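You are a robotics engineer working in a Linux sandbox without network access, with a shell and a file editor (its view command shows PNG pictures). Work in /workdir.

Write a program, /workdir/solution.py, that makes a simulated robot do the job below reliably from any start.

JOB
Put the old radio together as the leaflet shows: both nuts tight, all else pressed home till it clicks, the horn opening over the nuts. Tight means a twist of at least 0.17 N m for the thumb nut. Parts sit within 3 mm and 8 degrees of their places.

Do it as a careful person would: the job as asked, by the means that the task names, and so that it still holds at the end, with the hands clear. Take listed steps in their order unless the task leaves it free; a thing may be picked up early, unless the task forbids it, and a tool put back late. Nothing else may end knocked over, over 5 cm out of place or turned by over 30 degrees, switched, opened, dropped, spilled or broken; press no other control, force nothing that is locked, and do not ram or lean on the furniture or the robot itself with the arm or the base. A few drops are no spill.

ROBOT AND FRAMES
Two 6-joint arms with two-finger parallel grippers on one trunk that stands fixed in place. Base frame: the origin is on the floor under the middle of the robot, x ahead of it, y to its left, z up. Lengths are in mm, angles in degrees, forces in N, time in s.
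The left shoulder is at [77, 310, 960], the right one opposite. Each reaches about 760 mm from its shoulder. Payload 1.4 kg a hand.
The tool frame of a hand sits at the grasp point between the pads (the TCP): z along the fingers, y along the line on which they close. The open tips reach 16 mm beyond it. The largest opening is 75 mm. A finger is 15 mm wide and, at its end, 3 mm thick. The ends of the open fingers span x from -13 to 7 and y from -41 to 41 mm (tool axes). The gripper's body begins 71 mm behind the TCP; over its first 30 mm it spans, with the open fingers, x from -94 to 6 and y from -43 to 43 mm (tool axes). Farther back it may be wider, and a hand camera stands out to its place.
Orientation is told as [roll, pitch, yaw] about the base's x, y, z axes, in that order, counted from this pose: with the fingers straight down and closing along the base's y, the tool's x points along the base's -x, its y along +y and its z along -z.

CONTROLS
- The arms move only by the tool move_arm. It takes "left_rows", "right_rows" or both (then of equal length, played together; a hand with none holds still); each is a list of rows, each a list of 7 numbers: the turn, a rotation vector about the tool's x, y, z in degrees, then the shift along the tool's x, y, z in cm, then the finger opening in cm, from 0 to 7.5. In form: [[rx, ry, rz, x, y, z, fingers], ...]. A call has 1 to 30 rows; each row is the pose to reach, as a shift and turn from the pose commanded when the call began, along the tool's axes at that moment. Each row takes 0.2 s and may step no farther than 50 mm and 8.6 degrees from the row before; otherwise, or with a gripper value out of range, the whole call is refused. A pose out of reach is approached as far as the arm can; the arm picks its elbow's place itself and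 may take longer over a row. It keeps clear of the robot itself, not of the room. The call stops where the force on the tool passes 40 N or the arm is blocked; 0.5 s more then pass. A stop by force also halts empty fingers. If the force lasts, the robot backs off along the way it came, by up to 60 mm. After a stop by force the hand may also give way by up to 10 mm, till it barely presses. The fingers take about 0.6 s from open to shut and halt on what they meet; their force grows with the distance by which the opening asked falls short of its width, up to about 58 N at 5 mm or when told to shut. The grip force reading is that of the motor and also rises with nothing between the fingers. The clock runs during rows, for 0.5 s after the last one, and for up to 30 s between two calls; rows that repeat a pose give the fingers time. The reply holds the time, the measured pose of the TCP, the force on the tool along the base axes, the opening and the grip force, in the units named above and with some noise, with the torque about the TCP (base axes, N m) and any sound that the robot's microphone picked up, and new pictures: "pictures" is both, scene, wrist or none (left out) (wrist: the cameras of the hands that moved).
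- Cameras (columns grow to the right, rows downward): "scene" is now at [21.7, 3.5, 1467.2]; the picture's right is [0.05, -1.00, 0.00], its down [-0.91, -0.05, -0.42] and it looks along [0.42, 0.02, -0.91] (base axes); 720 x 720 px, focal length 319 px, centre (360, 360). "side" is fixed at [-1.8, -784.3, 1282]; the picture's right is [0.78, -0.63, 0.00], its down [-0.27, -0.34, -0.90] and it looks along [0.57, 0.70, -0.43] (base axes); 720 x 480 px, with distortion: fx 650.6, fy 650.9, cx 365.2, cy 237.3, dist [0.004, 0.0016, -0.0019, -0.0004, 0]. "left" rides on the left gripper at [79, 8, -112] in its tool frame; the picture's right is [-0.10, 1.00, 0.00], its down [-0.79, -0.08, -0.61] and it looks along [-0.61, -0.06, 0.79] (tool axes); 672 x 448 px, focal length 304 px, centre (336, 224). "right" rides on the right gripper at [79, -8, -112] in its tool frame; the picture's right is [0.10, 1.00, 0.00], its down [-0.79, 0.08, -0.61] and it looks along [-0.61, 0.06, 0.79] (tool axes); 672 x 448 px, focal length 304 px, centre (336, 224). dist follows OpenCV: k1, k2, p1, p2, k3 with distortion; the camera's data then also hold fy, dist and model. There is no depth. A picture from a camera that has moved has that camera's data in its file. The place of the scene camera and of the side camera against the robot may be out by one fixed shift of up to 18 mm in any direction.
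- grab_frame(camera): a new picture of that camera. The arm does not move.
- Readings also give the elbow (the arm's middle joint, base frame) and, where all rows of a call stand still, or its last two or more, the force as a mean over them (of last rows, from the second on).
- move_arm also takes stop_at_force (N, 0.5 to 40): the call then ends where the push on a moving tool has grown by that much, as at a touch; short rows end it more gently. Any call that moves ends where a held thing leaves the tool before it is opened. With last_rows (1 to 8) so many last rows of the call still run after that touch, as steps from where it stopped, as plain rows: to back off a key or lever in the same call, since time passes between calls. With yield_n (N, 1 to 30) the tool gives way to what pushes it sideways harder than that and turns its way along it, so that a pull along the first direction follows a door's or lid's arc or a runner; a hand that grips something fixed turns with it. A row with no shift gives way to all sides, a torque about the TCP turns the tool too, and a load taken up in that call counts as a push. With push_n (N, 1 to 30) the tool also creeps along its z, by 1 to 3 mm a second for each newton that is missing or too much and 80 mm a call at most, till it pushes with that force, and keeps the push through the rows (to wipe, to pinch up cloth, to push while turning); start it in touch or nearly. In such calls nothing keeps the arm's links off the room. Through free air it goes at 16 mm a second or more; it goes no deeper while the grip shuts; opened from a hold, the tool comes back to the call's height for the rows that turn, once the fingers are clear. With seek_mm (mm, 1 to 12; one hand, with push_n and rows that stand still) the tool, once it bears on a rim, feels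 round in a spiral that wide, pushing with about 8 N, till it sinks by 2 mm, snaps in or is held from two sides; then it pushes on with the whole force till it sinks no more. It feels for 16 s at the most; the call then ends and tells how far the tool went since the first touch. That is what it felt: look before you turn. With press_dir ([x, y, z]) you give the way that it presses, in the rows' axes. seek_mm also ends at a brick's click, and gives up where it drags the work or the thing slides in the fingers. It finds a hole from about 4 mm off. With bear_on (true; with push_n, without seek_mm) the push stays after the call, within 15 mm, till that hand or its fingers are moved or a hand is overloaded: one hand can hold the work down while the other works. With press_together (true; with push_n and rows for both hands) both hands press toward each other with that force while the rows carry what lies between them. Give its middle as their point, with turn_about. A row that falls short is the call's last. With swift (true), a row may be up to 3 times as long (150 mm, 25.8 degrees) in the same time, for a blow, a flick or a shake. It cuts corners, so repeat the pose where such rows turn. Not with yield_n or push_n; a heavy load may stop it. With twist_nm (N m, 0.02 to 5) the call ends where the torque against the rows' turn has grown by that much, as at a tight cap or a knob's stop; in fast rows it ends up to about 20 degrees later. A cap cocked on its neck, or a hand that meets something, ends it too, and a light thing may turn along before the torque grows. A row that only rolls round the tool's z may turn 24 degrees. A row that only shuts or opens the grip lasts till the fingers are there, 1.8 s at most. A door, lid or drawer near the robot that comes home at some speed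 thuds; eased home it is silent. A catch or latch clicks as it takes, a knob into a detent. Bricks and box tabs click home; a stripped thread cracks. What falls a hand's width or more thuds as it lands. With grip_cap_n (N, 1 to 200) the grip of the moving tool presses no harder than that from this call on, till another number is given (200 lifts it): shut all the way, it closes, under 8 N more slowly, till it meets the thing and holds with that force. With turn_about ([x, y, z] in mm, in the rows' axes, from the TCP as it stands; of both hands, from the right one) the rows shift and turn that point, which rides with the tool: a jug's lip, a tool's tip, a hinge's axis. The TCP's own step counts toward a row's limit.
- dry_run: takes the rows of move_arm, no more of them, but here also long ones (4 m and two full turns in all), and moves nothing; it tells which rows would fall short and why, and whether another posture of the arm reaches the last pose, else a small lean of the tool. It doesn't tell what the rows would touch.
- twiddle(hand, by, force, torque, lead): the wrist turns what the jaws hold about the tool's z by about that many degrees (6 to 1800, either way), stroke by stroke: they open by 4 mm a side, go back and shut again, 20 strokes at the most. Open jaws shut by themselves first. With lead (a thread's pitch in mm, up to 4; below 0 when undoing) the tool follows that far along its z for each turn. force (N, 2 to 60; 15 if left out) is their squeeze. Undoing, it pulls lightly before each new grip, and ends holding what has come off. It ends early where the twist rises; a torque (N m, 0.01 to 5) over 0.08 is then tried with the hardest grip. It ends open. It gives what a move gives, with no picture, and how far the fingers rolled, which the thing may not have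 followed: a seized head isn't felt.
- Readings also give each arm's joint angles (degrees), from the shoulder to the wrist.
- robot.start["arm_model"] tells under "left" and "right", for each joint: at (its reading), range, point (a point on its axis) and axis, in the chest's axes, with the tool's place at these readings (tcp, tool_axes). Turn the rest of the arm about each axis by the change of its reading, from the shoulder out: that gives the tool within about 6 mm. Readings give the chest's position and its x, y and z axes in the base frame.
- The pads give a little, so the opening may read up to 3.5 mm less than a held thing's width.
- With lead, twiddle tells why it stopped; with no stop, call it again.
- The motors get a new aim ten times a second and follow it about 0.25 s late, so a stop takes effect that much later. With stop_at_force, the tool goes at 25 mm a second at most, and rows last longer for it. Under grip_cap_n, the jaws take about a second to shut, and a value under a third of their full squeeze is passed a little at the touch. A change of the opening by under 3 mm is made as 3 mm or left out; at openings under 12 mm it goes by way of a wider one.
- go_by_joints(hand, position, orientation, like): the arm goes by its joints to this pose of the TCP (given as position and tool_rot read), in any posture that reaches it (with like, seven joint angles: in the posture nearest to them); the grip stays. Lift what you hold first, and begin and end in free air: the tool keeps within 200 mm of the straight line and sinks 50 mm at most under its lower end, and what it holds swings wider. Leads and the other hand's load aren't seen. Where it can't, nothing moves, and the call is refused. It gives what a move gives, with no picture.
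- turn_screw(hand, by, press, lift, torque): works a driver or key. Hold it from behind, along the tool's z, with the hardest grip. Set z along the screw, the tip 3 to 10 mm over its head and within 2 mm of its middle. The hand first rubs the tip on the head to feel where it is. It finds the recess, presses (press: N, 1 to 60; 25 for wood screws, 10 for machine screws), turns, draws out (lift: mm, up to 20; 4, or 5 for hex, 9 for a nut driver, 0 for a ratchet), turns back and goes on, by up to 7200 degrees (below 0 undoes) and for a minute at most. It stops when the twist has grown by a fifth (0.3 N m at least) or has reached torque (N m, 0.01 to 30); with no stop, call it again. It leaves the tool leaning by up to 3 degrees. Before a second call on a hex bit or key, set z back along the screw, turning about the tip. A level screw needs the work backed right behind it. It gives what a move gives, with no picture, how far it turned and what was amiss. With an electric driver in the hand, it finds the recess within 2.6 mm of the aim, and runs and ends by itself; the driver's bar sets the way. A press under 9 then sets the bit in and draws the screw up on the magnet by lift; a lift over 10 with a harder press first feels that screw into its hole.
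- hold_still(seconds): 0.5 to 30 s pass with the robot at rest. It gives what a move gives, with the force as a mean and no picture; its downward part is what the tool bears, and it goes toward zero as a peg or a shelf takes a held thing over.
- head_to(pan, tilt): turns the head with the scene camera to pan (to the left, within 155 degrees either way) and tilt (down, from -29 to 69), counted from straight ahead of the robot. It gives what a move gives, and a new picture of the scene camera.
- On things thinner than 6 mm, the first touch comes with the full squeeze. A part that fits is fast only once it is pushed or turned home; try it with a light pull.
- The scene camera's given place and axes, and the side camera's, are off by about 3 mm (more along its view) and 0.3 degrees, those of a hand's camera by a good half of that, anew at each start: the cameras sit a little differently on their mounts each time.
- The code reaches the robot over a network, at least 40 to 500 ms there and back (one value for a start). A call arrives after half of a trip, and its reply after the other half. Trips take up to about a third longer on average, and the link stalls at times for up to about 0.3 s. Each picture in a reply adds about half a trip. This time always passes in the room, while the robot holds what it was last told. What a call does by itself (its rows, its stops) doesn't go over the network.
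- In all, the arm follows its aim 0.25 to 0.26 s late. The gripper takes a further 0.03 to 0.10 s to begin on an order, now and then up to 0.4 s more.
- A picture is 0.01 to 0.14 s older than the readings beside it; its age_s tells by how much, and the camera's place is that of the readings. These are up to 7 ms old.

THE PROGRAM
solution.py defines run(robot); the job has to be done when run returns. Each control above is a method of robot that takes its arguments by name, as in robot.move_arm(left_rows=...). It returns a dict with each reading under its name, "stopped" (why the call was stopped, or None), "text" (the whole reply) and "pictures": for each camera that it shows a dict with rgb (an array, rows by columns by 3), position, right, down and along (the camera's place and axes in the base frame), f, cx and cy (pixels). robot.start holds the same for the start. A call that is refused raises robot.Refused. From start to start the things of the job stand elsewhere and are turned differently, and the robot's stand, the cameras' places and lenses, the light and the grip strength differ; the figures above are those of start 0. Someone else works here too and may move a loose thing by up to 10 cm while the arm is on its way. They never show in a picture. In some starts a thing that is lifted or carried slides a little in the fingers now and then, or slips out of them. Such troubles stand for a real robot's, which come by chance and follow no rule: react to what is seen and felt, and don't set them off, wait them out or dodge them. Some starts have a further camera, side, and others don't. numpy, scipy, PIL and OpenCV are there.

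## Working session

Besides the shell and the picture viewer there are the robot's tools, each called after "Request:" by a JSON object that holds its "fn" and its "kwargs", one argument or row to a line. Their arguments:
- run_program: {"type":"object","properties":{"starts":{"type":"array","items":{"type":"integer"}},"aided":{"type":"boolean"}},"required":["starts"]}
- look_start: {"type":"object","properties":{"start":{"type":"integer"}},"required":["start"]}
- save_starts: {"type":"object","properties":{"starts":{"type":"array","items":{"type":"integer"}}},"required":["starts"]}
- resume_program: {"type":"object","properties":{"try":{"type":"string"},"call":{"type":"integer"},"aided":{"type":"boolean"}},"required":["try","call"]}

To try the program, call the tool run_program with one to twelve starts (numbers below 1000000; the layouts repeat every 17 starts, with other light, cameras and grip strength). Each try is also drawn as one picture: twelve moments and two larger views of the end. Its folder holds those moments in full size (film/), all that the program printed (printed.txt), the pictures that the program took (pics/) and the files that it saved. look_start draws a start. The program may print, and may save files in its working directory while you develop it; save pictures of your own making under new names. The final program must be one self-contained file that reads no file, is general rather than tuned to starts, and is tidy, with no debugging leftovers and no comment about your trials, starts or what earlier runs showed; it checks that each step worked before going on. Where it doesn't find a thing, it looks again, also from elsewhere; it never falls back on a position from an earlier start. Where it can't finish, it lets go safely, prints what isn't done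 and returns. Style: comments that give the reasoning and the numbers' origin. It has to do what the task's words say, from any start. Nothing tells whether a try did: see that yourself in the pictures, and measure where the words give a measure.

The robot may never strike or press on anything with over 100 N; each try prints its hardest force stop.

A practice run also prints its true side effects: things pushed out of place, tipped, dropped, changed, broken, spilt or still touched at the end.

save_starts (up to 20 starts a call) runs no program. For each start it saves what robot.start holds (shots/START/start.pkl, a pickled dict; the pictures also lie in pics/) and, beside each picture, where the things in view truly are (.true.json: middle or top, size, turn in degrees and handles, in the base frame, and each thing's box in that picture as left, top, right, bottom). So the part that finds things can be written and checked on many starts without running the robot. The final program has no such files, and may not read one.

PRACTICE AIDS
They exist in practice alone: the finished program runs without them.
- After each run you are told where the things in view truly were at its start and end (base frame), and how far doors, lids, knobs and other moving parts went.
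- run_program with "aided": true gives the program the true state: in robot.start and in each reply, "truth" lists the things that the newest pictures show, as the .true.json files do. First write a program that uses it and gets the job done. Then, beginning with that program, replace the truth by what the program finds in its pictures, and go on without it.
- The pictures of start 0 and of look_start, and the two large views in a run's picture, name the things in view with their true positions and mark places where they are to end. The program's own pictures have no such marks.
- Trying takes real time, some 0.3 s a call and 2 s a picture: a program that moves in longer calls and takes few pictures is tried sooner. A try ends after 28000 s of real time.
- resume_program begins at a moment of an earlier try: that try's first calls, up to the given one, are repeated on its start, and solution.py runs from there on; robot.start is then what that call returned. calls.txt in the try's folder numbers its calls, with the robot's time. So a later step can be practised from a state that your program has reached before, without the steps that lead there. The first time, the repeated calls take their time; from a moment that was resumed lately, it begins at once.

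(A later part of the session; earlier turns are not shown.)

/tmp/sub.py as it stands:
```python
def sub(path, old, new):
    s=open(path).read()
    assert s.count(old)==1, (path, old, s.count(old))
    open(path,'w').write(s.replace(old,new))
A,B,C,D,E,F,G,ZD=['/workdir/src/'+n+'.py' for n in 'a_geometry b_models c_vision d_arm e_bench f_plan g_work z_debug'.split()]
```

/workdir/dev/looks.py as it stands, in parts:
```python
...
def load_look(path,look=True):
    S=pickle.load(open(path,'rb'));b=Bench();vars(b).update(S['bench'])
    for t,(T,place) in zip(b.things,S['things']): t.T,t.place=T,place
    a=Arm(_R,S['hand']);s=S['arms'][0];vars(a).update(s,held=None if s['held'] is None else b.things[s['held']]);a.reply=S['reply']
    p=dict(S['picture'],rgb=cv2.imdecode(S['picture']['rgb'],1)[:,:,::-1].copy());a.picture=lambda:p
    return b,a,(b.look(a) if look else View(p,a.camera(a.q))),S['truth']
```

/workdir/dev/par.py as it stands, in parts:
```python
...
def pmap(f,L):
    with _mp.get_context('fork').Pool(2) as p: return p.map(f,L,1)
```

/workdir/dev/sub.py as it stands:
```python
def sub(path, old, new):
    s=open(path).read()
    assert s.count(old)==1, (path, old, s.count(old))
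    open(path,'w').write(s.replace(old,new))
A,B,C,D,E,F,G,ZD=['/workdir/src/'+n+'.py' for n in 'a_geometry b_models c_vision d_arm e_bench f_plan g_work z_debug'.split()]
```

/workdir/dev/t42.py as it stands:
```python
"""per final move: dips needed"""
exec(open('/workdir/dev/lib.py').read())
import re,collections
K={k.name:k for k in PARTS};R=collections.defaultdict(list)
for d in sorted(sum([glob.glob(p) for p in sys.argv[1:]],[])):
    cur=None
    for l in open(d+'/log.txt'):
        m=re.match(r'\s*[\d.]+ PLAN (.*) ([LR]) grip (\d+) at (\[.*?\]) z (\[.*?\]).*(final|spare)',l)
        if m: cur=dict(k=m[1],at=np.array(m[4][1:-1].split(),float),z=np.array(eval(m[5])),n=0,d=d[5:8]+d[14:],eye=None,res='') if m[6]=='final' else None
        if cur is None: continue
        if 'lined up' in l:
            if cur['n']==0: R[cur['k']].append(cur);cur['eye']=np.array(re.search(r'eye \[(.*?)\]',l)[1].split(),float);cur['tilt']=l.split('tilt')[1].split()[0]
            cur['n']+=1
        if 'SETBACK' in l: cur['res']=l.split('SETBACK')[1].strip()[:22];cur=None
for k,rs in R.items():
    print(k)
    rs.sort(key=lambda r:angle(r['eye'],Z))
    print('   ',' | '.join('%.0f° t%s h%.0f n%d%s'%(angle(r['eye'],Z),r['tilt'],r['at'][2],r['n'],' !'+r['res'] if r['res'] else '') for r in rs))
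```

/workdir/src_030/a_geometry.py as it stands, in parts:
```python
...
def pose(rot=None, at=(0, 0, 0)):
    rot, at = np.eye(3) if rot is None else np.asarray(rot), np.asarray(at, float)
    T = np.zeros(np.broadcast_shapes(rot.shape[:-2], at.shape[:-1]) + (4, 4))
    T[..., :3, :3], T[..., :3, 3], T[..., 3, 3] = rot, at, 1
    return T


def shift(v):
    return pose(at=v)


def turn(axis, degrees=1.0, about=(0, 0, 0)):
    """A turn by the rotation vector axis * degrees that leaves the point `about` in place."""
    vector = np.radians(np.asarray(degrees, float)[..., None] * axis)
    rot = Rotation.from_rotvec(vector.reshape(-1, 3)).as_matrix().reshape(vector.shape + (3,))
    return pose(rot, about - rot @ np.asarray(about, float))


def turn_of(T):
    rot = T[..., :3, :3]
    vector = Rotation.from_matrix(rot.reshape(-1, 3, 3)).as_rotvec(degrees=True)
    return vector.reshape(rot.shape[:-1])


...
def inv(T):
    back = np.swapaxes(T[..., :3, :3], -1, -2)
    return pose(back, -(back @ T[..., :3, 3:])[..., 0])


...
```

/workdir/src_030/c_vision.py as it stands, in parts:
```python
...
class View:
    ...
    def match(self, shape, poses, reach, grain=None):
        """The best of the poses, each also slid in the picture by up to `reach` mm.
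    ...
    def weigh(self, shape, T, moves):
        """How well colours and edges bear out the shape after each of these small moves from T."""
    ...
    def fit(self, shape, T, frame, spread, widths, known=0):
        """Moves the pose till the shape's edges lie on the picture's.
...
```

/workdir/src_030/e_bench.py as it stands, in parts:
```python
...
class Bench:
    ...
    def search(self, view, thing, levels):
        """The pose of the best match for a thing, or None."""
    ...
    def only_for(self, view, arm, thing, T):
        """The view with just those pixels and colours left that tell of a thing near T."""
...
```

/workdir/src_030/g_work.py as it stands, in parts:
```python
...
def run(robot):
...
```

```bash
cd /workdir && sed -i "s/'%.0f° t%s h%.0f n%d%s'%(/'%s %.0f° t%s h%.0f n%d%s'%(r['d'],/" dev/t42.py && python dev/t42.py 'runs/02[2-8]_*' 2>&1 | grep -A1 "green coil"; grep -n "green coil" runs/02[2-8]_*/log.txt | grep -i "PLAN" | grep final | grep -v " z \[0.0, -0.8" | cut -c1-170 | head -30
```

```text
green coil
    02347 19° t59 h55 n1 | 02667 20° t60 h55 n1 | 02344 21° t60 h55 n1 | 02654 28° t58 h56 n1 | 02662 30° t63 h49 n1 | 02457 31° t71 h53 n1 | 02559 31° t71 h53 n1 | 02870 31° t65 h54 n1 | 02456 31° t71 h53 n1 | 02871 32° t61 h56 n9 | 02667 32° t60 h56 n19 !it did not find its ho | 02458 33° t67 h54 n2 | 02875 35° t67 h54 n2 | 02651 64° t59 h59 n1 | 02879 64° t61 h58 n1 | 02345 65° t61 h58 n1 | 02652 66° t61 h58 n2 | 02665 66° t59 h59 n1 | 02560 66° t61 h58 n1 | 02346 67° t60 h59 n1 | 02650 67° t62 h58 n2 | 02549 67° t59 h59 n1 | 02548 68° t59 h59 n1 | 02455 68° t62 h59 n1
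runs/023_start44/log.txt:903:1508.8 PLAN green coil L grip 186 at [11.4 -0.  55.3] z [-0.87, 0.0, -0.5] cost 6.1 take 2.8 put 3.3 final
runs/023_start45/log.txt:942:1676.8 PLAN green coil L grip 207 at [-9.4 -2.6 58.3] z [0.87, 0.17, -0.47] cost 5.1 take 2.2 put 3.0 final
runs/023_start46/log.txt:815:1310.7 PLAN green coil L grip 174 at [-9.4  0.  58.7] z [0.87, -0.0, -0.5] cost 5.0 take 2.8 put 2.2 final
runs/023_start47/log.txt:1078:1691.0 PLAN green coil L grip 185 at [10.5 -0.  57.2] z [-0.77, 0.0, -0.64] cost 5.7 take 3.7 put 2.0 final
runs/023_start47/log.txt:1150:1738.7 PLAN green coil L grip 186 at [11.4 -0.  55.3] z [-0.87, 0.0, -0.5] cost 7.4 take 2.9 put 2.7 final
runs/024_start55/log.txt:888:1499.4 PLAN green coil L grip 174 at [-9.4  0.  58.7] z [0.87, -0.0, -0.5] cost 3.9 take 1.7 put 2.2 final
runs/024_start56/log.txt:1021:1582.5 PLAN green coil L grip 157 at [12.   0.8 53.1] z [-0.94, -0.12, -0.32] cost 4.8 take 2.4 put 2.5 final
runs/024_start57/log.txt:810:1367.6 PLAN green coil L grip 157 at [12.   0.8 53.1] z [-0.94, -0.12, -0.32] cost 6.8 take 3.1 put 3.7 final
runs/024_start58/log.txt:858:1540.0 PLAN green coil L grip 133 at [11.4  2.7 54.3] z [-0.87, -0.32, -0.38] cost 6.5 take 3.8 put 2.7 final
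runs/025_start48/log.txt:803:1302.9 PLAN green coil L grip 174 at [-9.4  0.  58.7] z [0.87, -0.0, -0.5] cost 6.7 take 4.2 put 2.5 final
runs/025_start48/log.txt:840:1333.4 PLAN green coil L grip 174 at [-9.4  0.  58.7] z [0.87, -0.0, -0.5] cost 9.4 take 4.0 put 2.5 final
runs/025_start49/log.txt:831:1515.9 PLAN green coil L grip 174 at [-9.4  0.  58.7] z [0.87, -0.0, -0.5] cost 4.5 take 1.9 put 2.5 final
runs/025_start59/log.txt:833:1389.8 PLAN green coil L grip 157 at [12.   0.8 53.1] z [-0.94, -0.12, -0.32] cost 8.4 take 3.2 put 5.2 final
runs/025_start60/log.txt:1079:1756.1 PLAN green coil L grip 144 at [-9.4  2.6 58.3] z [0.87, -0.17, -0.47] cost 6.4 take 2.9 put 3.5 final
runs/026_start50/log.txt:962:2262.6 PLAN green coil L grip 207 at [-9.4 -2.6 58.3] z [0.87, 0.17, -0.47] cost 7.3 take 4.8 put 2.5 final
runs/026_start51/log.txt:1033:2541.5 PLAN green coil L grip 174 at [-9.4  0.  58.7] z [0.87, -0.0, -0.5] cost 4.3 take 2.0 put 2.3 final
runs/026_start52/log.txt:1067:2173.3 PLAN green coil L grip 207 at [-9.4 -2.6 58.3] z [0.87, 0.17, -0.47] cost 5.1 take 2.7 put 2.4 final
runs/026_start54/log.txt:931:1618.1 PLAN green coil L grip 132 at [10.5  4.  55.7] z [-0.77, -0.41, -0.49] cost 7.0 take 5.1 put 1.9 final
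runs/026_start62/log.txt:1345:2607.6 PLAN green coil L grip 302 at [-11.4 -18.8  48.7] z [0.87, 0.17, -0.47] cost 9.8 take 3.7 put 6.1 final
runs/026_start65/log.txt:1000:2207.8 PLAN green coil L grip 174 at [-9.4  0.  58.7] z [0.87, -0.0, -0.5] cost 8.4 take 6.0 put 2.5 final
runs/026_start67/log.txt:997:2191.6 PLAN green coil L grip 132 at [10.5  4.  55.7] z [-0.77, -0.41, -0.49] cost 8.0 take 6.0 put 2.0 final
runs/026_start67/log.txt:1223:2707.1 PLAN green coil L grip 186 at [11.4 -0.  55.3] z [-0.87, 0.0, -0.5] cost 6.1 take 2.3 put 3.3 final
runs/028_start70/log.txt:1470:3181.4 PLAN green coil R grip 242 at [11.4 -2.7 54.3] z [-0.87, 0.32, -0.38] cost 6.2 take 4.0 put 2.2 final
runs/028_start71/log.txt:939:1890.0 PLAN green coil L grip 132 at [10.5  4.  55.7] z [-0.77, -0.41, -0.49] cost 6.8 take 4.9 put 1.9 final
runs/028_start75/log.txt:1143:2225.8 PLAN green coil L grip 133 at [11.4  2.7 54.3] z [-0.87, -0.32, -0.38] cost 6.5 take 3.7 put 2.8 final
runs/028_start79/log.txt:1924:3250.6 PLAN green coil L grip 207 at [-9.4 -2.6 58.3] z [0.87, 0.17, -0.47] cost 4.9 take 2.1 put 2.8 final
```

```bash
cd /workdir && sed -n 939,1075p runs/028_start71/log.txt | cut -c1-190 | grep -v "^ *[0-9.]* look" | head -110
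```

```text
1890.0 PLAN green coil L grip 132 at [10.5  4.  55.7] z [-0.77, -0.41, -0.49] cost 6.8 take 4.9 put 1.9 final
1895.5    look 554
1895.7    loose #452 0.84 [521.5 349.5 755.9] z [-0.8, 0.61, -0.01]
1895.7   take green coil [ 0.3 -0.7  0.4] [ 0.1 -0.6  0.4]
1898.2   at grip green coil [-1.7  1.2  0.8] [0.1 0.  0.1] 1.16 [3.  5.7 7.2]
1899.9   at grip green coil [ 0.2  1.  -0.3] [0.  0.2 0. ] 1.57 [-4.9 -0.3  2.8]
1901.6   gripped left gap 50.0 green coil 51
1905.0    look 559
1905.2    held #453 0.85 255.01 [520.7 344.2 792.2] z [-0.79, 0.61, -0.01]
1926.3    look 562
1926.5    held #454 0.89 227.15 [494.5 127.2 824.7] z [0.0, -0.0, 1.0]
1926.5    socket #455 0.92 [535.  -16.1 813.5] z [0.0, 0.0, 1.0]
1926.6   line up left gap 50.0 [2.6 1.1 8.3] [-0.  -0.4 -0.3] [-2.   0.6 -0.9] [ 0.2  0.1 -0.6]
1932.7    look 564
1932.9    held #456 0.87 224.40 [497.  124.8 817. ] z [-0.02, 0.0, 1.0]
1933.0    socket #457 0.92 [535.2 -16.5 813.8] z [0.0, 0.0, 1.0]
1933.0   line up left gap 50.0 [ 0.7 -1.4  0.2] [-1.   0.1 -0.1] [-2.4  0.5 -0.5] [ 0.2  0.  -0.5]
1933.0   lined up: tilt 61 eye [-93.5  43.4 166.5] gap 50.0
1933.0 STATE lined9 call 564
1941.8     dip [0. 0.] -> [ 1.9 -2.6 -2.1] turn [-1.1 -1.3 -0.5] F [-3.4, 0.3, 5.6] T [0.05, 0.07, -0.02] lag [ 0.   0.3 -0.   1.7  1.3  0.5] 
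1946.4     light [0. 0.] -> [ 3.  -3.6 -2.9] turn [-1.  -0.6 -0.2] F [-3.5, 1.3, 6.1] T [-0.02, 0.0, -0.07] lag [-0.2  0.2  0.   2.6  2.7  0.9] 
1947.6    look 567
1947.6    socket #458 0.94 [535.5 -15.7 810.7] z [0.01, -0.0, 1.0]
1947.6   seen [ 3.1 -4.4 -0.6]
1954.7    look 569
1954.8    held #459 0.89 224.50 [494.5 124.3 815.6] z [0.01, 0.0, 1.0]
1954.9    socket #460 0.92 [535.3 -16.  814.2] z [0.0, 0.0, 1.0]
1954.9   line up left gap 50.0 [-0.4  1.1 -1.7] [ 0.2 -0.  -0.1] [-1.9  0.5 -0.1] [ 0.2  0.  -0.4]
1954.9   lined up: tilt 60 eye [-93.   42.1 166.8] gap 50.0
1963.3     dip [1.7 0. ] -> [ 2.8 -3.1 -2.6] turn [-0.8 -1.  -0.3] F [-0.4, 0.9, 5.1] T [0.05, 0.1, 0.01] lag [-0.   0.5  0.1  0.9  0.9  0.3] 
1966.7     light [1.7 0. ] -> [ 3.5 -3.8 -3.3] turn [-0.8 -0.1 -0.2] F [-3.1, 0.8, 5.8] T [0.0, 0.05, -0.01] lag [-0.2  0.4  0.3  1.5  2.5  0.8] 
1967.8    look 572
1967.9    socket #461 0.93 [535.6 -15.8 810.9] z [0.01, -0.0, 1.0]
1967.9   seen [ 3.4 -4.  -0.7]
1972.0    look 574
1972.2    held #462 0.91 221.34 [495.1 125.7 817.3] z [0.0, 0.0, 1.0]
1972.3    socket #463 0.93 [535.6 -15.8 814.1] z [0.0, 0.0, 1.0]
1972.3   line up left gap 50.0 [0.9 0.8 0.1] [-0.   0.1  0. ] [-1.8  0.2 -0.2] [ 0.2  0.  -0.5]
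1972.3   lined up: tilt 60 eye [-93.4  43.5 168. ] gap 50.0
1978.3     dip [-1.7  0. ] -> [ 1.3 -1.2 -2.4] turn [-0.8 -0.9 -0.4] F [-1.8, 1.2, 4.9] T [0.05, 0.07, -0.01] lag [0.1 0.4 0.4 0.6 1.  0.3] 
1981.5     light [-1.7  0. ] -> [ 2.8 -2.7 -3.2] turn [-0.8 -0.1 -0. ] F [-2.7, 2.1, 5.2] T [0.02, 0.06, -0.07] lag [-0.   0.4  0.3  1.8  2.3  1.1] 
1982.6    look 577
1982.7    socket #464 0.94 [535.5 -15.9 811. ] z [0.01, -0.0, 1.0]
1982.7   seen [ 3.1 -2.5 -0.8]
1989.8    look 579
1989.9    held #465 0.92 225.07 [496.2 124.9 818.2] z [0.0, 0.0, 1.0]
1990.0    socket #466 0.88 [535.3 -16.  814.5] z [0.0, 0.0, 1.0]
1990.0   line up left gap 50.0 [ 0.2 -0.5  0.7] [-0.1  0.1 -0.1] [-1.9  0.4  0.2] [ 0.1  0.  -0.5]
1990.0   lined up: tilt 60 eye [-92.1  43.  168.6] gap 50.0
1996.7     dip [0.9 1.5] -> [ 2.8 -2.  -2.7] turn [-0.8 -0.6 -0.3] F [-1.3, 1.7, 4.5] T [0.06, 0.09, 0.02] lag [0.  0.5 0.2 0.5 0.9 0.4] 
1999.6     light [0.9 1.5] -> [ 3.4 -3.  -3.8] turn [-0.8 -0.3  0.1] F [0.3, 1.9, 5.2] T [0.03, 0.09, -0.08] lag [-0.1  0.5 -0.1  2.3  2.2  1.1] 
2000.8    look 582
2000.9    socket #467 0.95 [535.8 -15.9 810.7] z [0.0, -0.0, 1.0]
2000.9   seen [ 3.4 -3.1 -0.7]
2006.6    look 584
2006.8    held #468 0.92 222.37 [495.4 124.9 817.2] z [0.01, 0.0, 1.0]
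2006.9    socket #469 0.93 [535.3 -16.1 814.3] z [0.0, 0.0, 1.0]
2006.9   line up left gap 50.0 [ 0.3  0.4 -0.1] [ 0.1 -0.   0.2] [-2.   0.3  0. ] [ 0.2  0.1 -0.5]
2006.9   lined up: tilt 60 eye [-92.6  42.5 168.2] gap 50.0
2013.8     dip [-0.9 -1.5] -> [-0.5 -1.6 -2.8] turn [-0.7 -0.6 -0.3] F [-2.2, 1.0, 5.3] T [0.06, 0.08, 0.02] lag [0.  0.6 0.3 0.1 0.9 0.2] 
2017.8     light [-0.9 -1.5] -> [-0.4 -1.9 -3.7] turn [-0.8 -0.3 -0.3] F [-3.4, 2.9, 7.4] T [0.04, 0.07, -0.03] lag [-0.2  0.4  0.   1.9  2.6  0.7] 
2018.9    look 587
2018.9    socket #470 0.97 [535.6 -15.8 810.7] z [0.01, -0.0, 1.0]
2018.9   seen [-0.2 -2.2 -0.9]
2026.2    look 589
2026.4    held #471 0.91 223.88 [495.7 124.9 817.5] z [0.0, -0.0, 1.0]
2026.4    socket #472 0.91 [535.5 -16.1 814.2] z [0.0, 0.0, 1.0]
2026.4   line up left gap 50.0 [0.4 0.  0.4] [-0.  -0.4 -0. ] [-2.1  0.4 -0.1] [ 0.2  0.1 -0.4]
2026.4   lined up: tilt 60 eye [-92.3  42.3 168.8] gap 50.0
2033.9     dip [-0.8  1.5] -> [ 2.7  0.  -2.8] turn [-1.2 -1.2 -0.3] F [0.4, 0.6, 4.4] T [0.06, 0.04, 0.0] lag [-0.2  0.3 -0.1  1.9  1.4  0.6] 
2037.2     light [-0.8  1.5] -> [ 3.5 -0.6 -3.5] turn [-1.2 -0.6 -0.2] F [-4.0, 1.9, 8.2] T [0.09, 0.03, -0.02] lag [-0.3  0.2 -0.2  2.9  2.9  1. ] 
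2038.2    look 592
2038.3    socket #473 0.93 [535.6 -15.7 810.7] z [0.01, -0.0, 1.0]
2038.3   seen [ 3.6 -1.  -0.8]
2045.0    look 594
2045.1    held #474 0.89 224.81 [496.  125.9 817.5] z [-0.0, 0.0, 1.0]
2045.2    socket #475 0.94 [535.5 -16.4 814. ] z [0.0, 0.0, 1.0]
2045.2   line up left gap 50.0 [ 1.7 -0.2  0.6] [-0.2  0.1  0.3] [-2.4  0.3 -0.4] [ 0.1  0.1 -0.5]
2045.2   lined up: tilt 60 eye [-92.9  44.4 168.2] gap 50.0
2051.8     dip [ 0.9 -1.5] -> [-0.1 -3.9 -2.2] turn [-1.  -0.6 -0.5] F [-1.9, 1.5, 5.6] T [0.06, 0.09, -0.01] lag [0.  0.5 0.3 0.5 1.3 0.4] 
2055.4     light [ 0.9 -1.5] -> [ 1.4 -5.9 -2.9] turn [-1.  -0.4 -0.3] F [-0.9, 2.4, 4.3] T [0.03, 0.0, -0.04] lag [-0.1  0.1  0.4  2.2  2.7  1. ] 
2056.4    look 597
2056.5    socket #476 0.95 [535.8 -16.1 810.9] z [0.01, -0.01, 1.0]
2056.5   seen [ 1.5 -6.2 -0.9]
2061.3    look 599
2061.4    held #477 0.89 226.44 [495.2 124.  816.6] z [0.01, 0.0, 1.0]
2061.6    socket #478 0.91 [535.3 -16.3 814.4] z [0.0, 0.0, 1.0]
2061.6   line up left gap 50.0 [-0.5  0.5 -0.7] [ 0.2  0.  -0.2] [-2.2  0.4  0. ] [ 0.2  0.1 -0.5]
2061.6   lined up: tilt 60 eye [-91.9  43.  167.7] gap 50.0
2066.9     dip [2.5 1.4] -> [ 3.7 -3.8 -3. ] turn [-1.2 -0.8 -0.3] F [-3.2, 0.8, 4.9] T [0.04, 0.05, 0.0] lag [-0.   0.3 -0.   1.5  1.3  0.7] 
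2071.0     light [2.5 1.4] -> [ 4.3 -4.2 -3.4] turn [-0.9 -0.3  0. ] F [2.0, 2.3, 5.0] T [0.05, 0.09, -0.07] lag [-0.2  0.5 -0.1  2.3  2.5  1.1] 
2072.1    look 602
2072.2    socket #479 0.91 [535.6 -15.8 810.6] z [0.01, -0.01, 1.0]
2072.2   seen [ 4.3 -4.6 -0.7]
2077.6    look 604
2077.8    held #480 0.89 225.58 [495.4 125.2 817.5] z [0.0, 0.0, 1.0]
2077.9    socket #481 0.94 [535.4 -16.2 814.4] z [0.0, 0.0, 1.0]
2077.9   line up left gap 50.0 [0.7 0.5 0.1] [-0.  -0.   0.1] [-2.1  0.3  0.1] [ 0.2  0.1 -0.5]
2077.9   lined up: tilt 60 eye [-92.6  43.5 168.3] gap 50.0
2083.7     dip [-2.5 -1.5] -> [-3.8  0.5 -7.7] turn [-0.3  0.2 -0. ] F [-0.9, 0.8, 0.7] T [-0.09, 0.02, -0.07] lag [ 0.1  0.2 -0.   0.1  0.5  0.2] 
2086.3     light [-2.5 -1.5] -> [ -3.2   1.6 -12.8] turn [0.  0.4 0.6] F [0.1, -0.7, 3.9] T [-0.1, 0.09, -0.09] lag [-0.1  0.1 -0.   1.8  1.4  1. ] 
2087.3    look 607
2087.4    socket #482 0.91 [536.1 -14.  812.5] z [0.01, -0.0, 1.0]
2087.4   seen [ -3.1  -0.4 -11.3]
2090.6     push (5,) -> [ 0.4  1.2 -2.7] turn [0.4 0.5 0.8] F [1.7, -0.4, 5.8] T [-0.13, 0.02, -0.03] lag [0.  0.3 0.1 3.  2.6 1.3] 
2093.4     push (7,) -> [ 0.1  1.2 -3.6] turn [0.5 0.5 1. ] F [4.1, -0.3, 6.2] T [-0.18, 0.06, -0.07] lag [0.  0.4 0.1 4.5 3.8 1.8] 
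2096.1     push (9,) -> [-0.1  1.6 -4.2] turn [0.6 0.5 1.1] F [3.1, -0.2, 7.9] T [-0.23, 0.09, -0.13] lag [0.  0.5 0.1 5.7 4.9 2.1] 
2099.0     push (11,) -> [-0.9  2.  -5.4] turn [0.7 0.9 1.3] F [2.3, -0.9, 11.2] T [-0.21, 0.04, -0.08] lag [-0.   0.6  0.3  6.5  6.1  2.5] 
2101.5     push (13,) -> [-1.5  1.7 -6.1] turn [0.9 1.2 1.4] F [2.5, -0.5, 12.7] T [-0.26, 0.08, -0.17] lag [0.  0.8 0.4 7.5 7.2 2.9] 
2104.1     push (15,) -> [-1.9  1.6 -6.9] turn [1.  1.8 1.5] F [1.2, -1.0, 15.0] T [-0.36, 0.09, -0.15] lag [0.1 0.9 0.8 7.7 8.5 3.2] 
```

```bash
cd /workdir && cat dev/looks.py dev/t45.py; sed -n 1,143p src/z_debug.py | grep -n -A22 '"look"' | head -60; cat src/c_vision.py | sed -n 120,290p
```

```text
"""saved hand looks -> bench, arm, view"""
exec(open('/workdir/dev/lib.py').read())
class _R: start={h+k:v for h in('left','right') for k,v in(('_tool_rot',[0,0,0]),('_position',[300,0,1000]))}
def load_look(path,look=True):
    S=pickle.load(open(path,'rb'));b=Bench();vars(b).update(S['bench'])
    for t,(T,place) in zip(b.things,S['things']): t.T,t.place=T,place
    a=Arm(_R,S['hand']);s=S['arms'][0];vars(a).update(s,held=None if s['held'] is None else b.things[s['held']]);a.reply=S['reply']
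    p=dict(S['picture'],rgb=cv2.imdecode(S['picture']['rgb'],1)[:,:,::-1].copy());a.picture=lambda:p
    return b,a,(b.look(a) if look else View(p,a.camera(a.q))),S['truth']
"""held looks: what the present find_held does (only those that change the anchor are shown)"""
exec(open('/workdir/dev/looks.py').read())
import glob,re,sys,os,time
said=[]
def TRACE(w,*a):
    if w in('nudged','slid'): said.append('%s %s %s'%(w,np.round(a[0][:3,3],1),np.round(turn_of(a[0]),1)))
for run in sorted(sum([glob.glob('/workdir/runs/'+g) for g in sys.argv[1].split(',')],[])):
    L=open(run+'/log.txt').read().split('\n');cnt=0
    for i,l in enumerate(L):
        if 'gripped' in l: cnt=0
        m=re.match(r' *[\d.]+ +look (\d+)',l)
        if not m or 'held #' not in L[i+1]: continue
        f0=float(L[i+1].split()[3])
        if f0>=.8: continue
        cnt+=1
        if cnt>2: continue
        b,a,v,_=load_look(run+'/looks/%04d.pkl'%int(m[1]))
        if not a.held: continue
        said.clear();f=b.find_held(v,a)
        if said: print(run[-11:],m[1],a.held.kind.name,'%.2f -> %.2f'%(f0,f),*said,flush=True)
53:    elif what == "look":
54-        os.makedirs("looks", exist_ok=True)
55-        spy = a[1].robot
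56-        pickle.dump(dict(_state(a[0], [a[1]]), hand=a[1].name, reply={k: v for k, v in a[1].reply.items() if k != "pictures"}, truth=spy.last.get("truth"),
57-                         picture=dict(spy.last["pictures"][a[1].name], rgb=cv2.imencode(".jpg", spy.last["pictures"][a[1].name]["rgb"][:, :, ::-1], [1, 98, cv2.IMWRITE_JPEG_SAMPLING_FACTOR, cv2.IMWRITE_JPEG_SAMPLING_FACTOR_444])[1])),
58-                    open("looks/%04d.pkl" % spy.n, "wb"))
59-        say("   look", spy.n)
60-    elif what in ("dip", "light", "push"):
61-        arm, seat, r = a[0], a[1], a[0].reply
62-        if what == "push" and arm.held.kind is HORN and "truth" in arm.robot.start:
63-            truth = arm.robot.grab_frame(camera="left" if arm.name == "right" else "right").get("truth") or []
64-            a += ([(t["centre"], t["yaw"], t["tilt"]) for t in truth if "horn" in t["name"]], (arm.strained - seat @ inv(arm.grip))[:3, 3])
65-        say("   ", what, a[2:] if what == "push" else a[3], "->", (arm.part - seat)[:3, 3] - (0 if what == "push" else a[2] * Z), "turn", turn_of(arm.part @ inv(seat)), "F", r[arm.name + "_ft_force"], "T", r[arm.name + "_wrist_torque"], "lag", arm.command - arm.q, arm.heard)
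66-    elif what == "lined up":
67-        say("  lined up: tilt %.0f" % angle(a[1].tool()[:3, 2], -Z), "eye", (inv(a[0].bench.cabinet) @ a[1].camera(a[1].q))[:3, 3] - (inv(a[0].bench.cabinet) @ a[2])[:3, 3], "gap", a[1].opening)
68-        if not a[3]:
69-            keep_state(a[0], "lined%d" % a[0].bench.things.index(a[1].held))
70-    elif what == "fitted":
71-        w, arm, thing = a
72-        view = w.bench.look(arm)
73-        cab = w.bench.find_socket(view, arm, thing.place[:3, 3])
74-        if cab is not None:
75-            seat = cab @ thing.place
        seen = self.at(tone, pixels[(depth > 20) & self.at(usual, pixels)])
        if len(seen) >= 60 or wood is None:
            # Shadows and most things are darker than the table.
            wood = np.median(seen[seen[:, 2] >= np.percentile(seen[:, 2], 35)], 0)
        self.wood, self.tone = wood, tone - wood
        fits = np.zeros((PINE + 1,) + self.free.shape, np.float32)
        for colour, share, mean, spread in PALETTE:
            off = (((self.tone - np.float32(mean)) / np.float32(spread)) ** 2).sum(2)
            # Student's t with five degrees of freedom forgives glints and mixed pixels.
            fits[colour] += (1 + off / 5) ** -4 * float(share / np.prod(spread))
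        for colour, look, share in GLOSS:
            fits[colour] += share * fits[look]
        fits += 0.05
        some = fits[:, ::4, ::4][:, usual[::4, ::4]]
        mix = np.maximum((some / some.sum(0)).sum(1) / (some.shape[1] + 1), 0.04)
        self.evidence = np.log(0.15 + 0.85 * fits / np.tensordot(mix / mix.sum(), fits, 1))

    def cover(self, shape, T, step):
        """The pixels, `step` apart, that the shape covers, the material at each and its point."""
        rays = unit(shape.points - carry(inv(T), self.eye))
        facing = (rays * shape.normals).sum(1)
        front, points = np.flatnonzero(facing < 0), carry(T, shape.points)
        pixels, depth = self.project(points[front])
        order = np.argsort(depth)
        cells = np.round(pixels[order] / step).astype(int)
        first = np.unique(cells @ [1, 100000], return_index=True)[1]
        # Where chrome mirrors what lies below it, its colour tells nothing.
        mirrored = (rays - 2 * facing[:, None] * shape.normals) @ T[2, :3]
        first = first[((shape.colours != CHROME) | (mirrored > -0.04))[front[order[first]]]]
        return cells[first] * step, shape.colours[front[order[first]]], points[front[order[first]]]

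    def match(self, shape, poses, reach, grain=None):
        """The best of the poses, each also slid in the picture by up to `reach` mm.

        Gives the pose, the slide in pixels, the sum of the evidence and the agreeing share.
        """
        middle = carry(poses[0], shape.middle)
        scale = self.f / max(self.project(middle)[1], 60)
        step = int(max(1, round(scale * (grain or shape.radius / 20))))
        n = int(np.ceil(reach * scale / step))
        covers = [self.cover(shape, T, step) for T in poses]
        pixels = np.vstack([c[0] for c in covers])
        size = np.array(self.free.shape[::-1])
        low = np.clip(pixels.min(0), -n * step, size) - n * step
        high = np.clip(pixels.max(0), 0, size + n * step) + n * step
        u, v = [np.arange(a, max(b, a + 2 * n * step) + 1, step) for a, b in zip(low, high)]
        inside = np.outer((v >= 0) & (v < size[1]), (u >= 0) & (u < size[0]))
        rows, columns = np.ix_(np.clip(v, 0, size[1] - 1), np.clip(u, 0, size[0] - 1))
        evidence = self.evidence[:, rows, columns] * (self.free[rows, columns] * inside)
        windows = sliding_window_view(evidence, (2 * n + 1, 2 * n + 1), (1, 2))
        # Of equally good slides the shortest is wanted.
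        slides = np.stack(np.meshgrid(*[np.arange(-n, n + 1)] * 2), -1)
        toll = 0.02 * np.linalg.norm(slides, axis=2)
        best = (poses[0], np.zeros(2), -np.inf, 0.0)
        for T, (pixels, colours, _) in zip(poses, covers):
            cells = (pixels - low) // step - n
            some = ((cells >= 0) & (cells < windows.shape[2:0:-1])).all(1)
            each = windows[colours[some], cells[some, 1], cells[some, 0]]
            sums = each.sum(0) - toll
            k = np.unravel_index(sums.argmax(), sums.shape)
            if sums[k] * step ** 2 > best[2]:
                each = each[:, k[0], k[1]]
                share = (each > 0).sum() / max((each != 0).sum(), 0.4 * len(pixels))
                best = (T, slides[k] * step, sums[k] * step ** 2, share)
        return best

    def slid(self, shape, T, slide, how):
        """The pose moved by `slide` pixels: on its "level", "across" the view, or "swung"."""
        middle = carry(T, shape.middle)
        pixel = self.project(middle)[0]
        if how == "level":
            way = self.on_level(pixel + slide, middle[2]) - self.on_level(pixel, middle[2])
            return shift(way) @ T
        swung = swing(self.ray(pixel), self.ray(pixel + slide), self.eye)
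        return swung @ T if how == "swung" else shift(carry(swung, middle) - middle) @ T

    def weigh(self, shape, T, moves):
        """How well colours and edges bear out the shape after each of these small moves from T."""
        scale = self.f / max(self.project(carry(T, shape.middle))[1], 60)
        step = max(1, scale * shape.radius / 16, 1.5 * scale * shape.fine)
        _, colours, inside = self.cover(shape, T, step)
        outline, normals = shape.edges(carry(inv(T), self.eye))
        nx, ny = unit((normals @ T[:3, :3].T @ self.T[:3, :3])[:, :2]).T

        def spots(points):
            p = (inv(self.T) @ moves)[:, :3] @ np.r_[points.T, np.ones((1, len(points)))]
            u, v = (p[:, :2] / np.maximum(p[:, 2:], 20) * self.f).transpose(1, 0, 2)
            u, v = [np.clip(a + c + 0.5, 0, size - 1).astype(int)
                    for a, c, size in zip((u, v), self.centre, self.free.shape[::-1])]
            return v, u, self.free[v, u]

        v, u, free = spots(inside)
        colour = (self.evidence[colours, v, u] * free).sum(1) * (step / scale) ** 2
        v, u, free = spots(carry(T, outline))
        xx, yy, xy = self.ridges[:, v, u]
        across = xx * nx ** 2 + yy * ny ** 2 + 2 * xy * nx * ny
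        edge = (np.maximum(3 * across - 2 * (xx + yy), 0) * free).sum(1) * 2 * shape.fine
        # 25 square mm of colour or 3 mm of edge count as one piece of evidence.
        return colour / 25 + edge / 3

    def hunt(self, shape, T, frame, spread, others=()):
        """The pose near T that this view and any others bear out best, and its score.

        Moves are drawn at random, each lot round the best tenth of the last. `frame` and `spread`
        are as in fit().
        """
        random, spread = np.random.default_rng(0), np.array(spread, float)
        sixes, now = random.normal(0, 1.3, (900, 6)), pose()
        for _ in range(7):
            sized = sixes * spread
            moves = frame @ shift(sized[:, 3:]) @ turn(sized[:, :3]) @ inv(frame)
            scores = sum(view.weigh(shape, now @ T, moves @ inv(now)) for view in (self, *others))
            scores -= 0.5 * (sixes ** 2).sum(1)
            order = np.argsort(-scores)
            best, now = sixes[order[:30]], moves[order[0]]
            mixes = random.normal(0, 1.25 / np.sqrt(30), (270, 30))
            sixes = np.vstack([best, best[:8].mean(0) + mixes @ (best - best.mean(0))])
        return now @ T, scores.max()

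    def fit(self, shape, T, frame, spread, widths, known=0):
        """Moves the pose till the shape's edges lie on the picture's.

        spread: how unsure the pose is about (degrees) and along (mm) the axes of `frame`.
        known:  the weight matrix of another picture that the pose has been fitted to already.
        widths: how far off, in pixels, an edge is sought in each round.
        Gives the pose, the share of the visible edge that was found, and the weight matrix that
        the picture lends to these six moves.
        """
        total, prior = np.zeros(6), np.diag(1 / np.array(spread, float) ** 2) + known
        for width in widths:
            points, normals = shape.edges(carry(inv(T), self.eye))
            points, normals = carry(T, points), normals @ T[:3, :3].T
            pixels, depth = self.project(points)
            seen = (depth > 40) & (self.at(self.free, pixels) > 0)
            if seen.sum() < 12:
                return T, 0.0, np.zeros((6, 6))
            points, normals, pixels, depth = points[seen], normals[seen], pixels[seen], depth[seen]
            across = (normals @ self.T[:3, :3])[:, :2]
            steps = np.arange(-3 * width - 0.5, 3 * width + 0.6, 0.5)
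            # Nearer than the fingertips, the shape's own errors outgrow a pixel.
            coarse = np.maximum(140 / depth, 1)
            probes = pixels[:, None] + steps[:, None] * (unit(across) * coarse[:, None])[:, None]
            rgb = cv2.remap(self.rgb, probes.astype(np.float32), None, cv2.INTER_LINEAR,
                            borderMode=cv2.BORDER_REPLICATE)
            change = rgb[:, 2:] - rgb[:, :-2]
            grey = change.mean(2, keepdims=True)
            # A change of hue counts double, as shading and glints hardly alter it.
            sharp = grey[..., 0] ** 2 + 4 * ((change - grey) ** 2).mean(2)
            sharp /= (rgb.mean((1, 2))[:, None] + 20) ** 2
            pull = (sharp / (sharp.max(1, keepdims=True) + 0.03 ** 2)) ** 2
            pull *= np.exp(-0.5 * (steps[1:-1] / width) ** 2)
            off, found = (pull @ steps[1:-1]) / (pull.sum(1) + 1e-9), pull.max(1)
            slopes = normals * (self.f / depth / np.linalg.norm(across, axis=1))[:, None]
            slopes = slopes @ frame[:3, :3]
            slopes = np.c_[np.radians(np.cross(carry(inv(frame), points), slopes)), slopes]
            # Errors along an edge go together, so all points count as 40 at most, each good to
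            # 0.3 px in the picture and to 0.2 mm in the shape.
            weights = found * min(1, 40 / (found.sum() + 1e-9))
            weights = weights / (0.3 ** 2 + (0.2 * self.f / depth) ** 2)
            weight = slopes.T @ (slopes * weights[:, None])
            move = np.linalg.solve(weight + prior,
                                   slopes.T @ (weights * off * coarse) - prior @ total)
            total += move
            T = rigid(frame @ shift(move[3:]) @ turn(move[:3]) @ inv(frame) @ T)
        # A few points of edge fit anywhere.
        return T, np.sum((found > 0.4) & (np.abs(off) < 0.7)) / max(len(off), 30), weight
```

```bash
cd /workdir && python - <<'EOF'
exec(open('/workdir/dev/sub.py').read())
sub('/workdir/dev/looks.py',"    for t,(T,place) in zip","""    if int(path.split('runs/')[1][:3])<=30:
        S['things'][9],S['things'][10]=S['things'][10],S['things'][9]
        S['arms'][0]['held']={9:10,10:9}.get(S['arms'][0]['held'],S['arms'][0]['held'])
    for t,(T,place) in zip""")
EOF
cat > dev/t55.py <<'EOF'
"""ring grips: the roll that the look after the lift and the one over the socket show"""
import os;os.environ['OMP_NUM_THREADS']='1';os.environ['OPENBLAS_NUM_THREADS']='1'
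exec(open('/workdir/dev/looks.py').read());from par import pmap
import glob,re,sys
def one(run):
    L=open(run+'/log.txt').read().split('\n');out=''
    for i,l in enumerate(L):
        m=re.search(r'PLAN (green coil) [LR] grip (\d+).*final',l)
        if not m: continue
        looks=[];seen=None;n=0
        for j in range(i+1,len(L)-1):
            if 'PLAN' in L[j] or 'SETBACK' in L[j]: break
            k=re.match(r' *[\d.]+ +look (\d+)',L[j])
            if k and 'held #' in L[j+1]: looks.append(int(k[1]))
            if 'lined up' in L[j]: n+=1
            if '  seen [' in L[j] and seen is None:
                s=np.array(L[j].split('[')[1][:-1].split(),float)
                if s[2]<-3: seen=s
        s='%s g%s n%d seen %s'%(run[-11:],m[2],n,seen)
        for k in looks[:3]:
            b,a,v,_=load_look(run+'/looks/%04d.pkl'%k)
            if a.opening<45: break
            shape,tool=a.held.kind.shape,a.tool();v=b.only_for(v,a,a.held,a.part);pinch=tool@shift(5*Z);T0=tool@a.anchor
            firm=(1,1.5,1,1,.5,1);res=[]
            T0=v.fit(shape,T0,pinch,firm,(2,1.5,1,1,.8))[0]
            for roll in (-9,-6,-3,0,3,6,9):
                T=T0@turn(X,roll,51*Z)
                T,f,_=v.fit(shape,T,T@shift(51*Z),(4,1,1,.5,.5,.5),(2,1.5,1,1,.8))
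                res.append((v.weigh(shape,T,pose()[None])[0],f,turn_of(inv(T0)@T)[0],(T@inv(T0)@T0)[:3,3]-T0[:3,3]))
            r=max(res,key=lambda r:r[1]+r[0]/300)
            s+='\n      %d '%k+' '.join('%+.1f:%.2f/%.0f'%(r[2],r[1],r[0]) for r in res)+'  pin shift %s'%r[3].round(1)
        out+=s+'\n'
    print(out,end='',flush=True)
pmap(one,sorted(sum([glob.glob('/workdir/runs/'+g) for g in sys.argv[1].split(',')],[])))
EOF
time python dev/t55.py '02[4568]_*'
```

```text
024_start55 g174 n1 seen [ -0.6  -1.1 -10.1]
      599 -8.6:0.50/275 -2.6:0.61/303 -0.5:0.76/335 -0.1:0.81/331 +0.4:0.73/318 +4.2:0.54/292 +8.2:0.52/278  pin shift [ 0.1 -0.   0.5]
      601 -8.4:0.51/194 -4.8:0.53/203 +0.1:0.82/237 +0.2:0.82/237 +0.2:0.83/237 +4.6:0.54/210 +8.1:0.50/207  pin shift [ 0.1 -0.4 -0.2]
      603 -7.9:0.52/194 -4.8:0.53/200 +0.1:0.82/226 +0.2:0.83/227 +0.2:0.84/228 +4.9:0.56/206 +8.2:0.57/201  pin shift [ 0.1 -0.4 -0.1]
024_start56 g157 n1 seen [  0.2  -0.8 -12.1]
      665 -8.4:0.69/290 -4.3:0.76/296 -0.1:0.87/307 +0.1:0.85/308 +0.2:0.87/307 +3.9:0.83/294 +8.6:0.83/288  pin shift [ 0.   0.1 -0. ]
      667 -8.3:0.68/298 -4.1:0.76/302 -0.0:0.89/311 +0.1:0.88/310 +0.1:0.89/311 +3.1:0.81/298 +8.1:0.83/297  pin shift [0.  0.  0.1]
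      669 -7.9:0.68/298 -4.3:0.70/297 -0.0:0.81/304 +0.1:0.81/306 +0.3:0.82/308 +2.3:0.78/299 +9.0:0.77/296  pin shift [-0.2  0.   0. ]
024_start57 g157 n1 seen [ -0.1  -0.4 -11.5]
      565 -6.4:0.65/316 -3.6:0.78/318 -0.2:0.85/327 -0.0:0.86/328 +0.1:0.87/329 +1.7:0.78/324 +6.4:0.76/317  pin shift [-0.   0.1 -0.1]
      567 -8.5:0.73/304 -3.3:0.82/312 -0.0:0.95/321 +0.0:0.95/321 +0.0:0.96/321 +1.9:0.86/312 +7.5:0.87/304  pin shift [ 0.  -0.  -0.1]
      569 -7.3:0.69/301 -4.0:0.76/303 -0.1:0.86/310 +0.0:0.87/309 +0.0:0.86/309 +3.4:0.82/305 +7.5:0.84/300  pin shift [ 0.  -0.  -0.1]
024_start58 g133 n2 seen [ -0.   -0.8 -11.7]
      649 -5.6:0.87/216 -5.4:0.89/217 -5.3:0.89/216 -5.1:0.89/220 -4.9:0.90/222 +1.0:0.86/219 +8.0:0.76/210  pin shift [ 3.8 -2.4 -0. ]
      651 -4.9:0.89/268 -4.8:0.90/267 -4.7:0.90/266 -4.6:0.90/266 +1.0:0.88/261 +2.5:0.84/252 +8.2:0.78/250  pin shift [4.2 0.1 0.1]
      653 -4.3:0.86/262 -4.2:0.86/263 -4.1:0.87/263 -4.0:0.87/262 -3.7:0.89/259 +2.6:0.85/254 +8.5:0.78/250  pin shift [ 3.4 -0.  -0. ]
025_start48 g174 n0 seen None
025_start48 g174 n1 seen [ -0.4  -2.6 -10.2]
      569 -7.3:0.53/262 -5.1:0.55/262 +0.1:0.64/289 +1.4:0.62/287 +3.1:0.67/300 +4.1:0.63/289 +9.6:0.55/262  pin shift [-2.4  0.   1.8]
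      571 -8.6:0.53/203 -5.1:0.55/207 -0.1:0.87/236 -0.0:0.86/237 +0.0:0.86/236 +4.9:0.55/206 +8.0:0.52/201  pin shift [-0.   0.2  0. ]
      573 -8.5:0.53/209 -4.9:0.54/217 -0.1:0.81/234 +0.0:0.84/233 +0.1:0.83/236 +5.1:0.60/209 +7.7:0.52/208  pin shift [0.  0.3 0. ]
025_start49 g174 n1 seen [-0.  -0.5 -9.9]
      568 -9.0:0.53/281 -2.6:0.60/299 -0.4:0.76/332 +0.0:0.79/335 +0.6:0.74/335 +3.5:0.56/294 +7.7:0.54/281  pin shift [-0.  -0.  -0.1]
      571 -7.2:0.53/199 -4.7:0.58/203 -2.3:0.57/209 +0.1:0.80/232 +0.3:0.79/231 +5.1:0.57/201 +7.4:0.53/194  pin shift [ 0.1 -0.4 -0.1]
      573 -6.8:0.55/200 -5.0:0.58/196 -0.3:0.69/223 +0.1:0.79/228 +0.3:0.75/227 +5.0:0.56/199 +7.8:0.52/194  pin shift [ 0.  -0.6 -0.1]
025_start60 g144 n1 seen [-0.3  0.6 -9.4]
      707 -8.8:0.54/285 -3.3:0.62/303 -0.2:0.81/342 +0.0:0.84/338 +0.7:0.76/333 +4.2:0.58/294 +9.0:0.57/284  pin shift [-0.  -0.1 -0.1]
      709 -8.1:0.46/217 -4.3:0.47/224 +0.2:0.77/258 +0.3:0.79/257 +0.5:0.80/257 +5.0:0.51/226 +9.3:0.48/224  pin shift [ 0.2 -1.7 -0.4]
025_start59 g157 n1 seen [ -0.4  -0.5 -11.4]
      595 -7.2:0.71/316 -3.7:0.76/319 -0.2:0.85/329 -0.0:0.85/330 +0.1:0.85/331 +3.1:0.78/319 +7.3:0.78/314  pin shift [-0.1  0.1 -0.1]
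      597 -8.0:0.70/289 -4.3:0.82/290 -0.1:0.92/301 +0.0:0.92/298 +0.2:0.90/300 +0.6:0.89/299 +6.9:0.79/284  pin shift [ 0.1  0.  -0.1]
      599 -7.7:0.67/288 -4.0:0.75/288 -0.0:0.82/294 +0.1:0.82/293 +0.2:0.83/293 +1.7:0.75/289 +8.3:0.80/282  pin shift [-0.2  0.  -0.1]
026_start50 g207 n2 seen [ -0.1  -1.4 -10.3]
      601 -7.9:0.54/273 -3.8:0.59/286 -0.3:0.82/330 -0.0:0.80/327 +0.2:0.83/326 +4.7:0.59/272 +8.4:0.54/265  pin shift [-0.2  0.  -0. ]
      603 -8.8:0.46/193 -5.0:0.52/200 -0.2:0.73/236 -0.1:0.74/234 +1.1:0.49/220 +4.8:0.56/204 +8.1:0.51/200  pin shift [-0.1 -0.1 -0. ]
      605 -8.4:0.50/191 -4.8:0.49/196 -0.1:0.75/222 -0.0:0.76/223 -0.0:0.77/223 +4.8:0.55/198 +7.9:0.47/194  pin shift [-0.  -0.2 -0. ]
026_start51 g174 n1 seen [ -0.4  -2.  -10.3]
      630 -8.9:0.59/273 -3.1:0.66/300 -0.6:0.83/325 -0.0:0.87/334 +0.4:0.83/327 +3.6:0.60/287 +8.0:0.58/277  pin shift [ 0.1 -0.   0.1]
      633 -8.0:0.55/192 -4.6:0.57/200 -0.2:0.84/233 +0.0:0.86/232 +0.1:0.85/232 +4.6:0.57/202 +8.4:0.54/194  pin shift [ 0.  -0.7 -0.3]
      635 -8.3:0.50/189 -4.6:0.56/193 -0.1:0.83/228 -0.0:0.85/228 +0.0:0.85/228 +4.5:0.53/196 +7.4:0.49/193  pin shift [ 0.  -0.1  0. ]
026_start52 g207 n2 seen [ -0.5  -2.3 -10.2]
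      619 -7.5:0.58/271 -4.4:0.62/280 -0.2:0.89/321 -0.1:0.88/319 +0.1:0.87/318 +4.6:0.62/272 +7.9:0.58/262  pin shift [-0.1  0.1 -0.3]
      621 -9.0:0.54/220 -4.7:0.55/222 -0.2:0.82/254 -0.1:0.84/256 +0.1:0.83/255 +5.1:0.60/228 +8.3:0.54/223  pin shift [-0.1 -0.3 -0.1]
      623 -8.3:0.54/219 -4.9:0.58/221 -0.1:0.84/252 -0.1:0.84/254 +0.0:0.84/257 +4.7:0.55/221 +8.3:0.53/219  pin shift [-0.  -0.4 -0.1]
026_start62 g302 n1 seen [ -0.9  -1.1 -11.4]
026_start54 g132 n1 seen [  0.2  -0.3 -11.9]
      455 -4.9:0.86/249 -4.7:0.87/251 -4.5:0.87/253 -3.0:0.86/248 -0.1:0.88/247 +5.6:0.84/238 +5.7:0.83/238  pin shift [-2.4 -3.4  0. ]
      457 -4.4:0.86/216 -4.2:0.87/217 -4.0:0.89/218 -2.1:0.86/219 +2.0:0.82/212 +5.5:0.77/210 +10.1:0.72/202  pin shift [ 3.8 -0.1 -0.2]
      459 -0.6:0.90/215 -0.5:0.90/215 -0.3:0.90/214 -0.2:0.90/214 -0.0:0.91/216 +1.0:0.89/215 +10.0:0.78/206  pin shift [ 0. -0. -0.]
026_start65 g174 n1 seen [ -0.4  -1.3 -10.1]
      570 -9.1:0.56/250 -4.6:0.57/252 -1.2:0.62/278 +0.0:0.77/293 +1.2:0.67/273 +5.4:0.62/253 +9.2:0.63/260  pin shift [ 0.  -0.   0.1]
      572 -8.4:0.51/171 -4.7:0.54/172 +0.0:0.78/211 +0.2:0.80/211 +0.5:0.77/210 +5.2:0.60/178 +8.2:0.55/171  pin shift [ 0.1 -0.  -0. ]
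      574 -7.4:0.53/168 -5.1:0.55/174 +0.1:0.80/205 +0.2:0.81/204 +0.3:0.79/203 +5.2:0.53/171 +8.3:0.55/173  pin shift [ 0.1 -0.1 -0. ]
028_start70 g242 n1 seen [  0.1   0.2 -10.9]
      821 -9.0:0.74/206 -3.8:0.80/212 -2.4:0.79/210 +1.2:0.80/220 +9.0:0.83/228 +9.6:0.83/229 +9.8:0.84/227  pin shift [7.3 5.  0.5]
      823 -7.3:0.76/261 -2.4:0.79/264 -2.1:0.80/266 +0.5:0.80/261 +6.7:0.79/260 +11.9:0.84/269 +12.3:0.84/272  pin shift [10.7 -0.7  0.5]
      825 -9.7:0.72/252 -3.0:0.74/252 -2.5:0.76/252 +2.6:0.75/252 +6.6:0.79/253 +12.1:0.84/261 +12.6:0.85/260  pin shift [10.9 -0.6  1.4]
026_start67 g132 n19 seen None
      621 -7.5:0.93/194 -7.3:0.93/193 -7.0:0.92/191 -5.8:0.88/192 -3.5:0.81/187 +2.5:0.78/183 +4.1:0.76/186  pin shift [ 6.8 -0.4 -0.2]
      623 -6.6:0.88/217 -5.9:0.88/220 -4.9:0.86/220 -0.7:0.86/215 +0.0:0.85/214 +3.8:0.82/213 +9.7:0.73/206  pin shift [ 5.4 -0.1  0.1]
      625 -7.1:0.89/210 -6.9:0.88/212 -5.5:0.87/215 -1.2:0.86/207 +0.4:0.85/203 +3.6:0.80/206 +8.0:0.79/203  pin shift [ 6.4 -0.2  0.2]
026_start67 g186 n1 seen [ -0.   -0.7 -13.2]
      736 -9.8:0.75/289 -0.4:0.84/303 -0.1:0.86/304 -0.1:0.86/303 +0.0:0.86/300 +5.2:0.74/288 +7.7:0.75/288  pin shift [-0.  -0.1 -0. ]
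      738 -9.6:0.70/266 -0.3:0.86/283 -0.1:0.87/285 -0.0:0.88/285 -0.0:0.88/284 +1.1:0.75/277 +7.1:0.76/268  pin shift [ 0.  -0.  -0.1]
      740 -9.4:0.72/262 -0.3:0.88/276 -0.1:0.88/276 -0.0:0.88/277 -0.0:0.88/277 +0.7:0.78/272 +7.8:0.74/263  pin shift [ 0.  -0.  -0.1]
028_start71 g132 n9 seen [ -3.1  -0.4 -11.3]
      559 -5.7:0.87/263 -5.4:0.88/263 -5.1:0.87/260 -5.0:0.88/262 -0.8:0.83/260 +4.0:0.82/254 +6.4:0.79/251  pin shift [-3.  -3.9  0.1]
      562 -5.6:0.91/227 -5.4:0.91/226 -4.5:0.92/226 -0.2:0.88/226 +3.4:0.85/224 +8.0:0.79/218 +8.4:0.78/219  pin shift [ 4.2  0.  -0.1]
      564 -4.2:0.93/225 -4.1:0.92/225 -4.0:0.92/227 -3.8:0.92/226 -0.1:0.89/226 +6.5:0.81/218 +6.6:0.81/218  pin shift [ 3.9 -0.1 -0.2]
028_start75 g133 n2 seen [ -0.6  -1.  -11.7]
      681 -9.0:0.83/218 -8.9:0.84/218 -8.7:0.84/219 -1.7:0.80/217 -0.7:0.80/216 +3.5:0.75/212 +6.8:0.76/207  pin shift [ 6.7 -4.4 -0.1]
      683 -9.6:0.88/269 -9.4:0.87/268 -9.0:0.86/273 -2.3:0.83/267 +1.7:0.79/258 +6.4:0.74/258 +6.6:0.76/258  pin shift [8.7 0.1 0.6]
      685 -9.7:0.81/264 -9.6:0.82/263 -8.9:0.80/266 -1.4:0.77/255 +1.7:0.76/251 +6.3:0.75/252 +6.7:0.73/252  pin shift [8.7 0.1 0.5]
028_start79 g207 n1 seen [  0.   -1.4 -10. ]
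      1096 -8.7:0.53/276 -4.5:0.56/276 -0.0:0.83/327 +0.0:0.83/328 +0.2:0.84/325 +4.1:0.55/280 +7.6:0.52/273  pin shift [ 0.  -0.  -0.1]
      1099 -8.2:0.54/206 -5.0:0.57/211 -0.1:0.84/240 -0.0:0.86/240 +0.1:0.83/241 +4.8:0.54/214 +8.0:0.52/215  pin shift [-0.  -0.4 -0.2]
real	0m13.998s
user	0m22.736s
sys	0m0.859s
```

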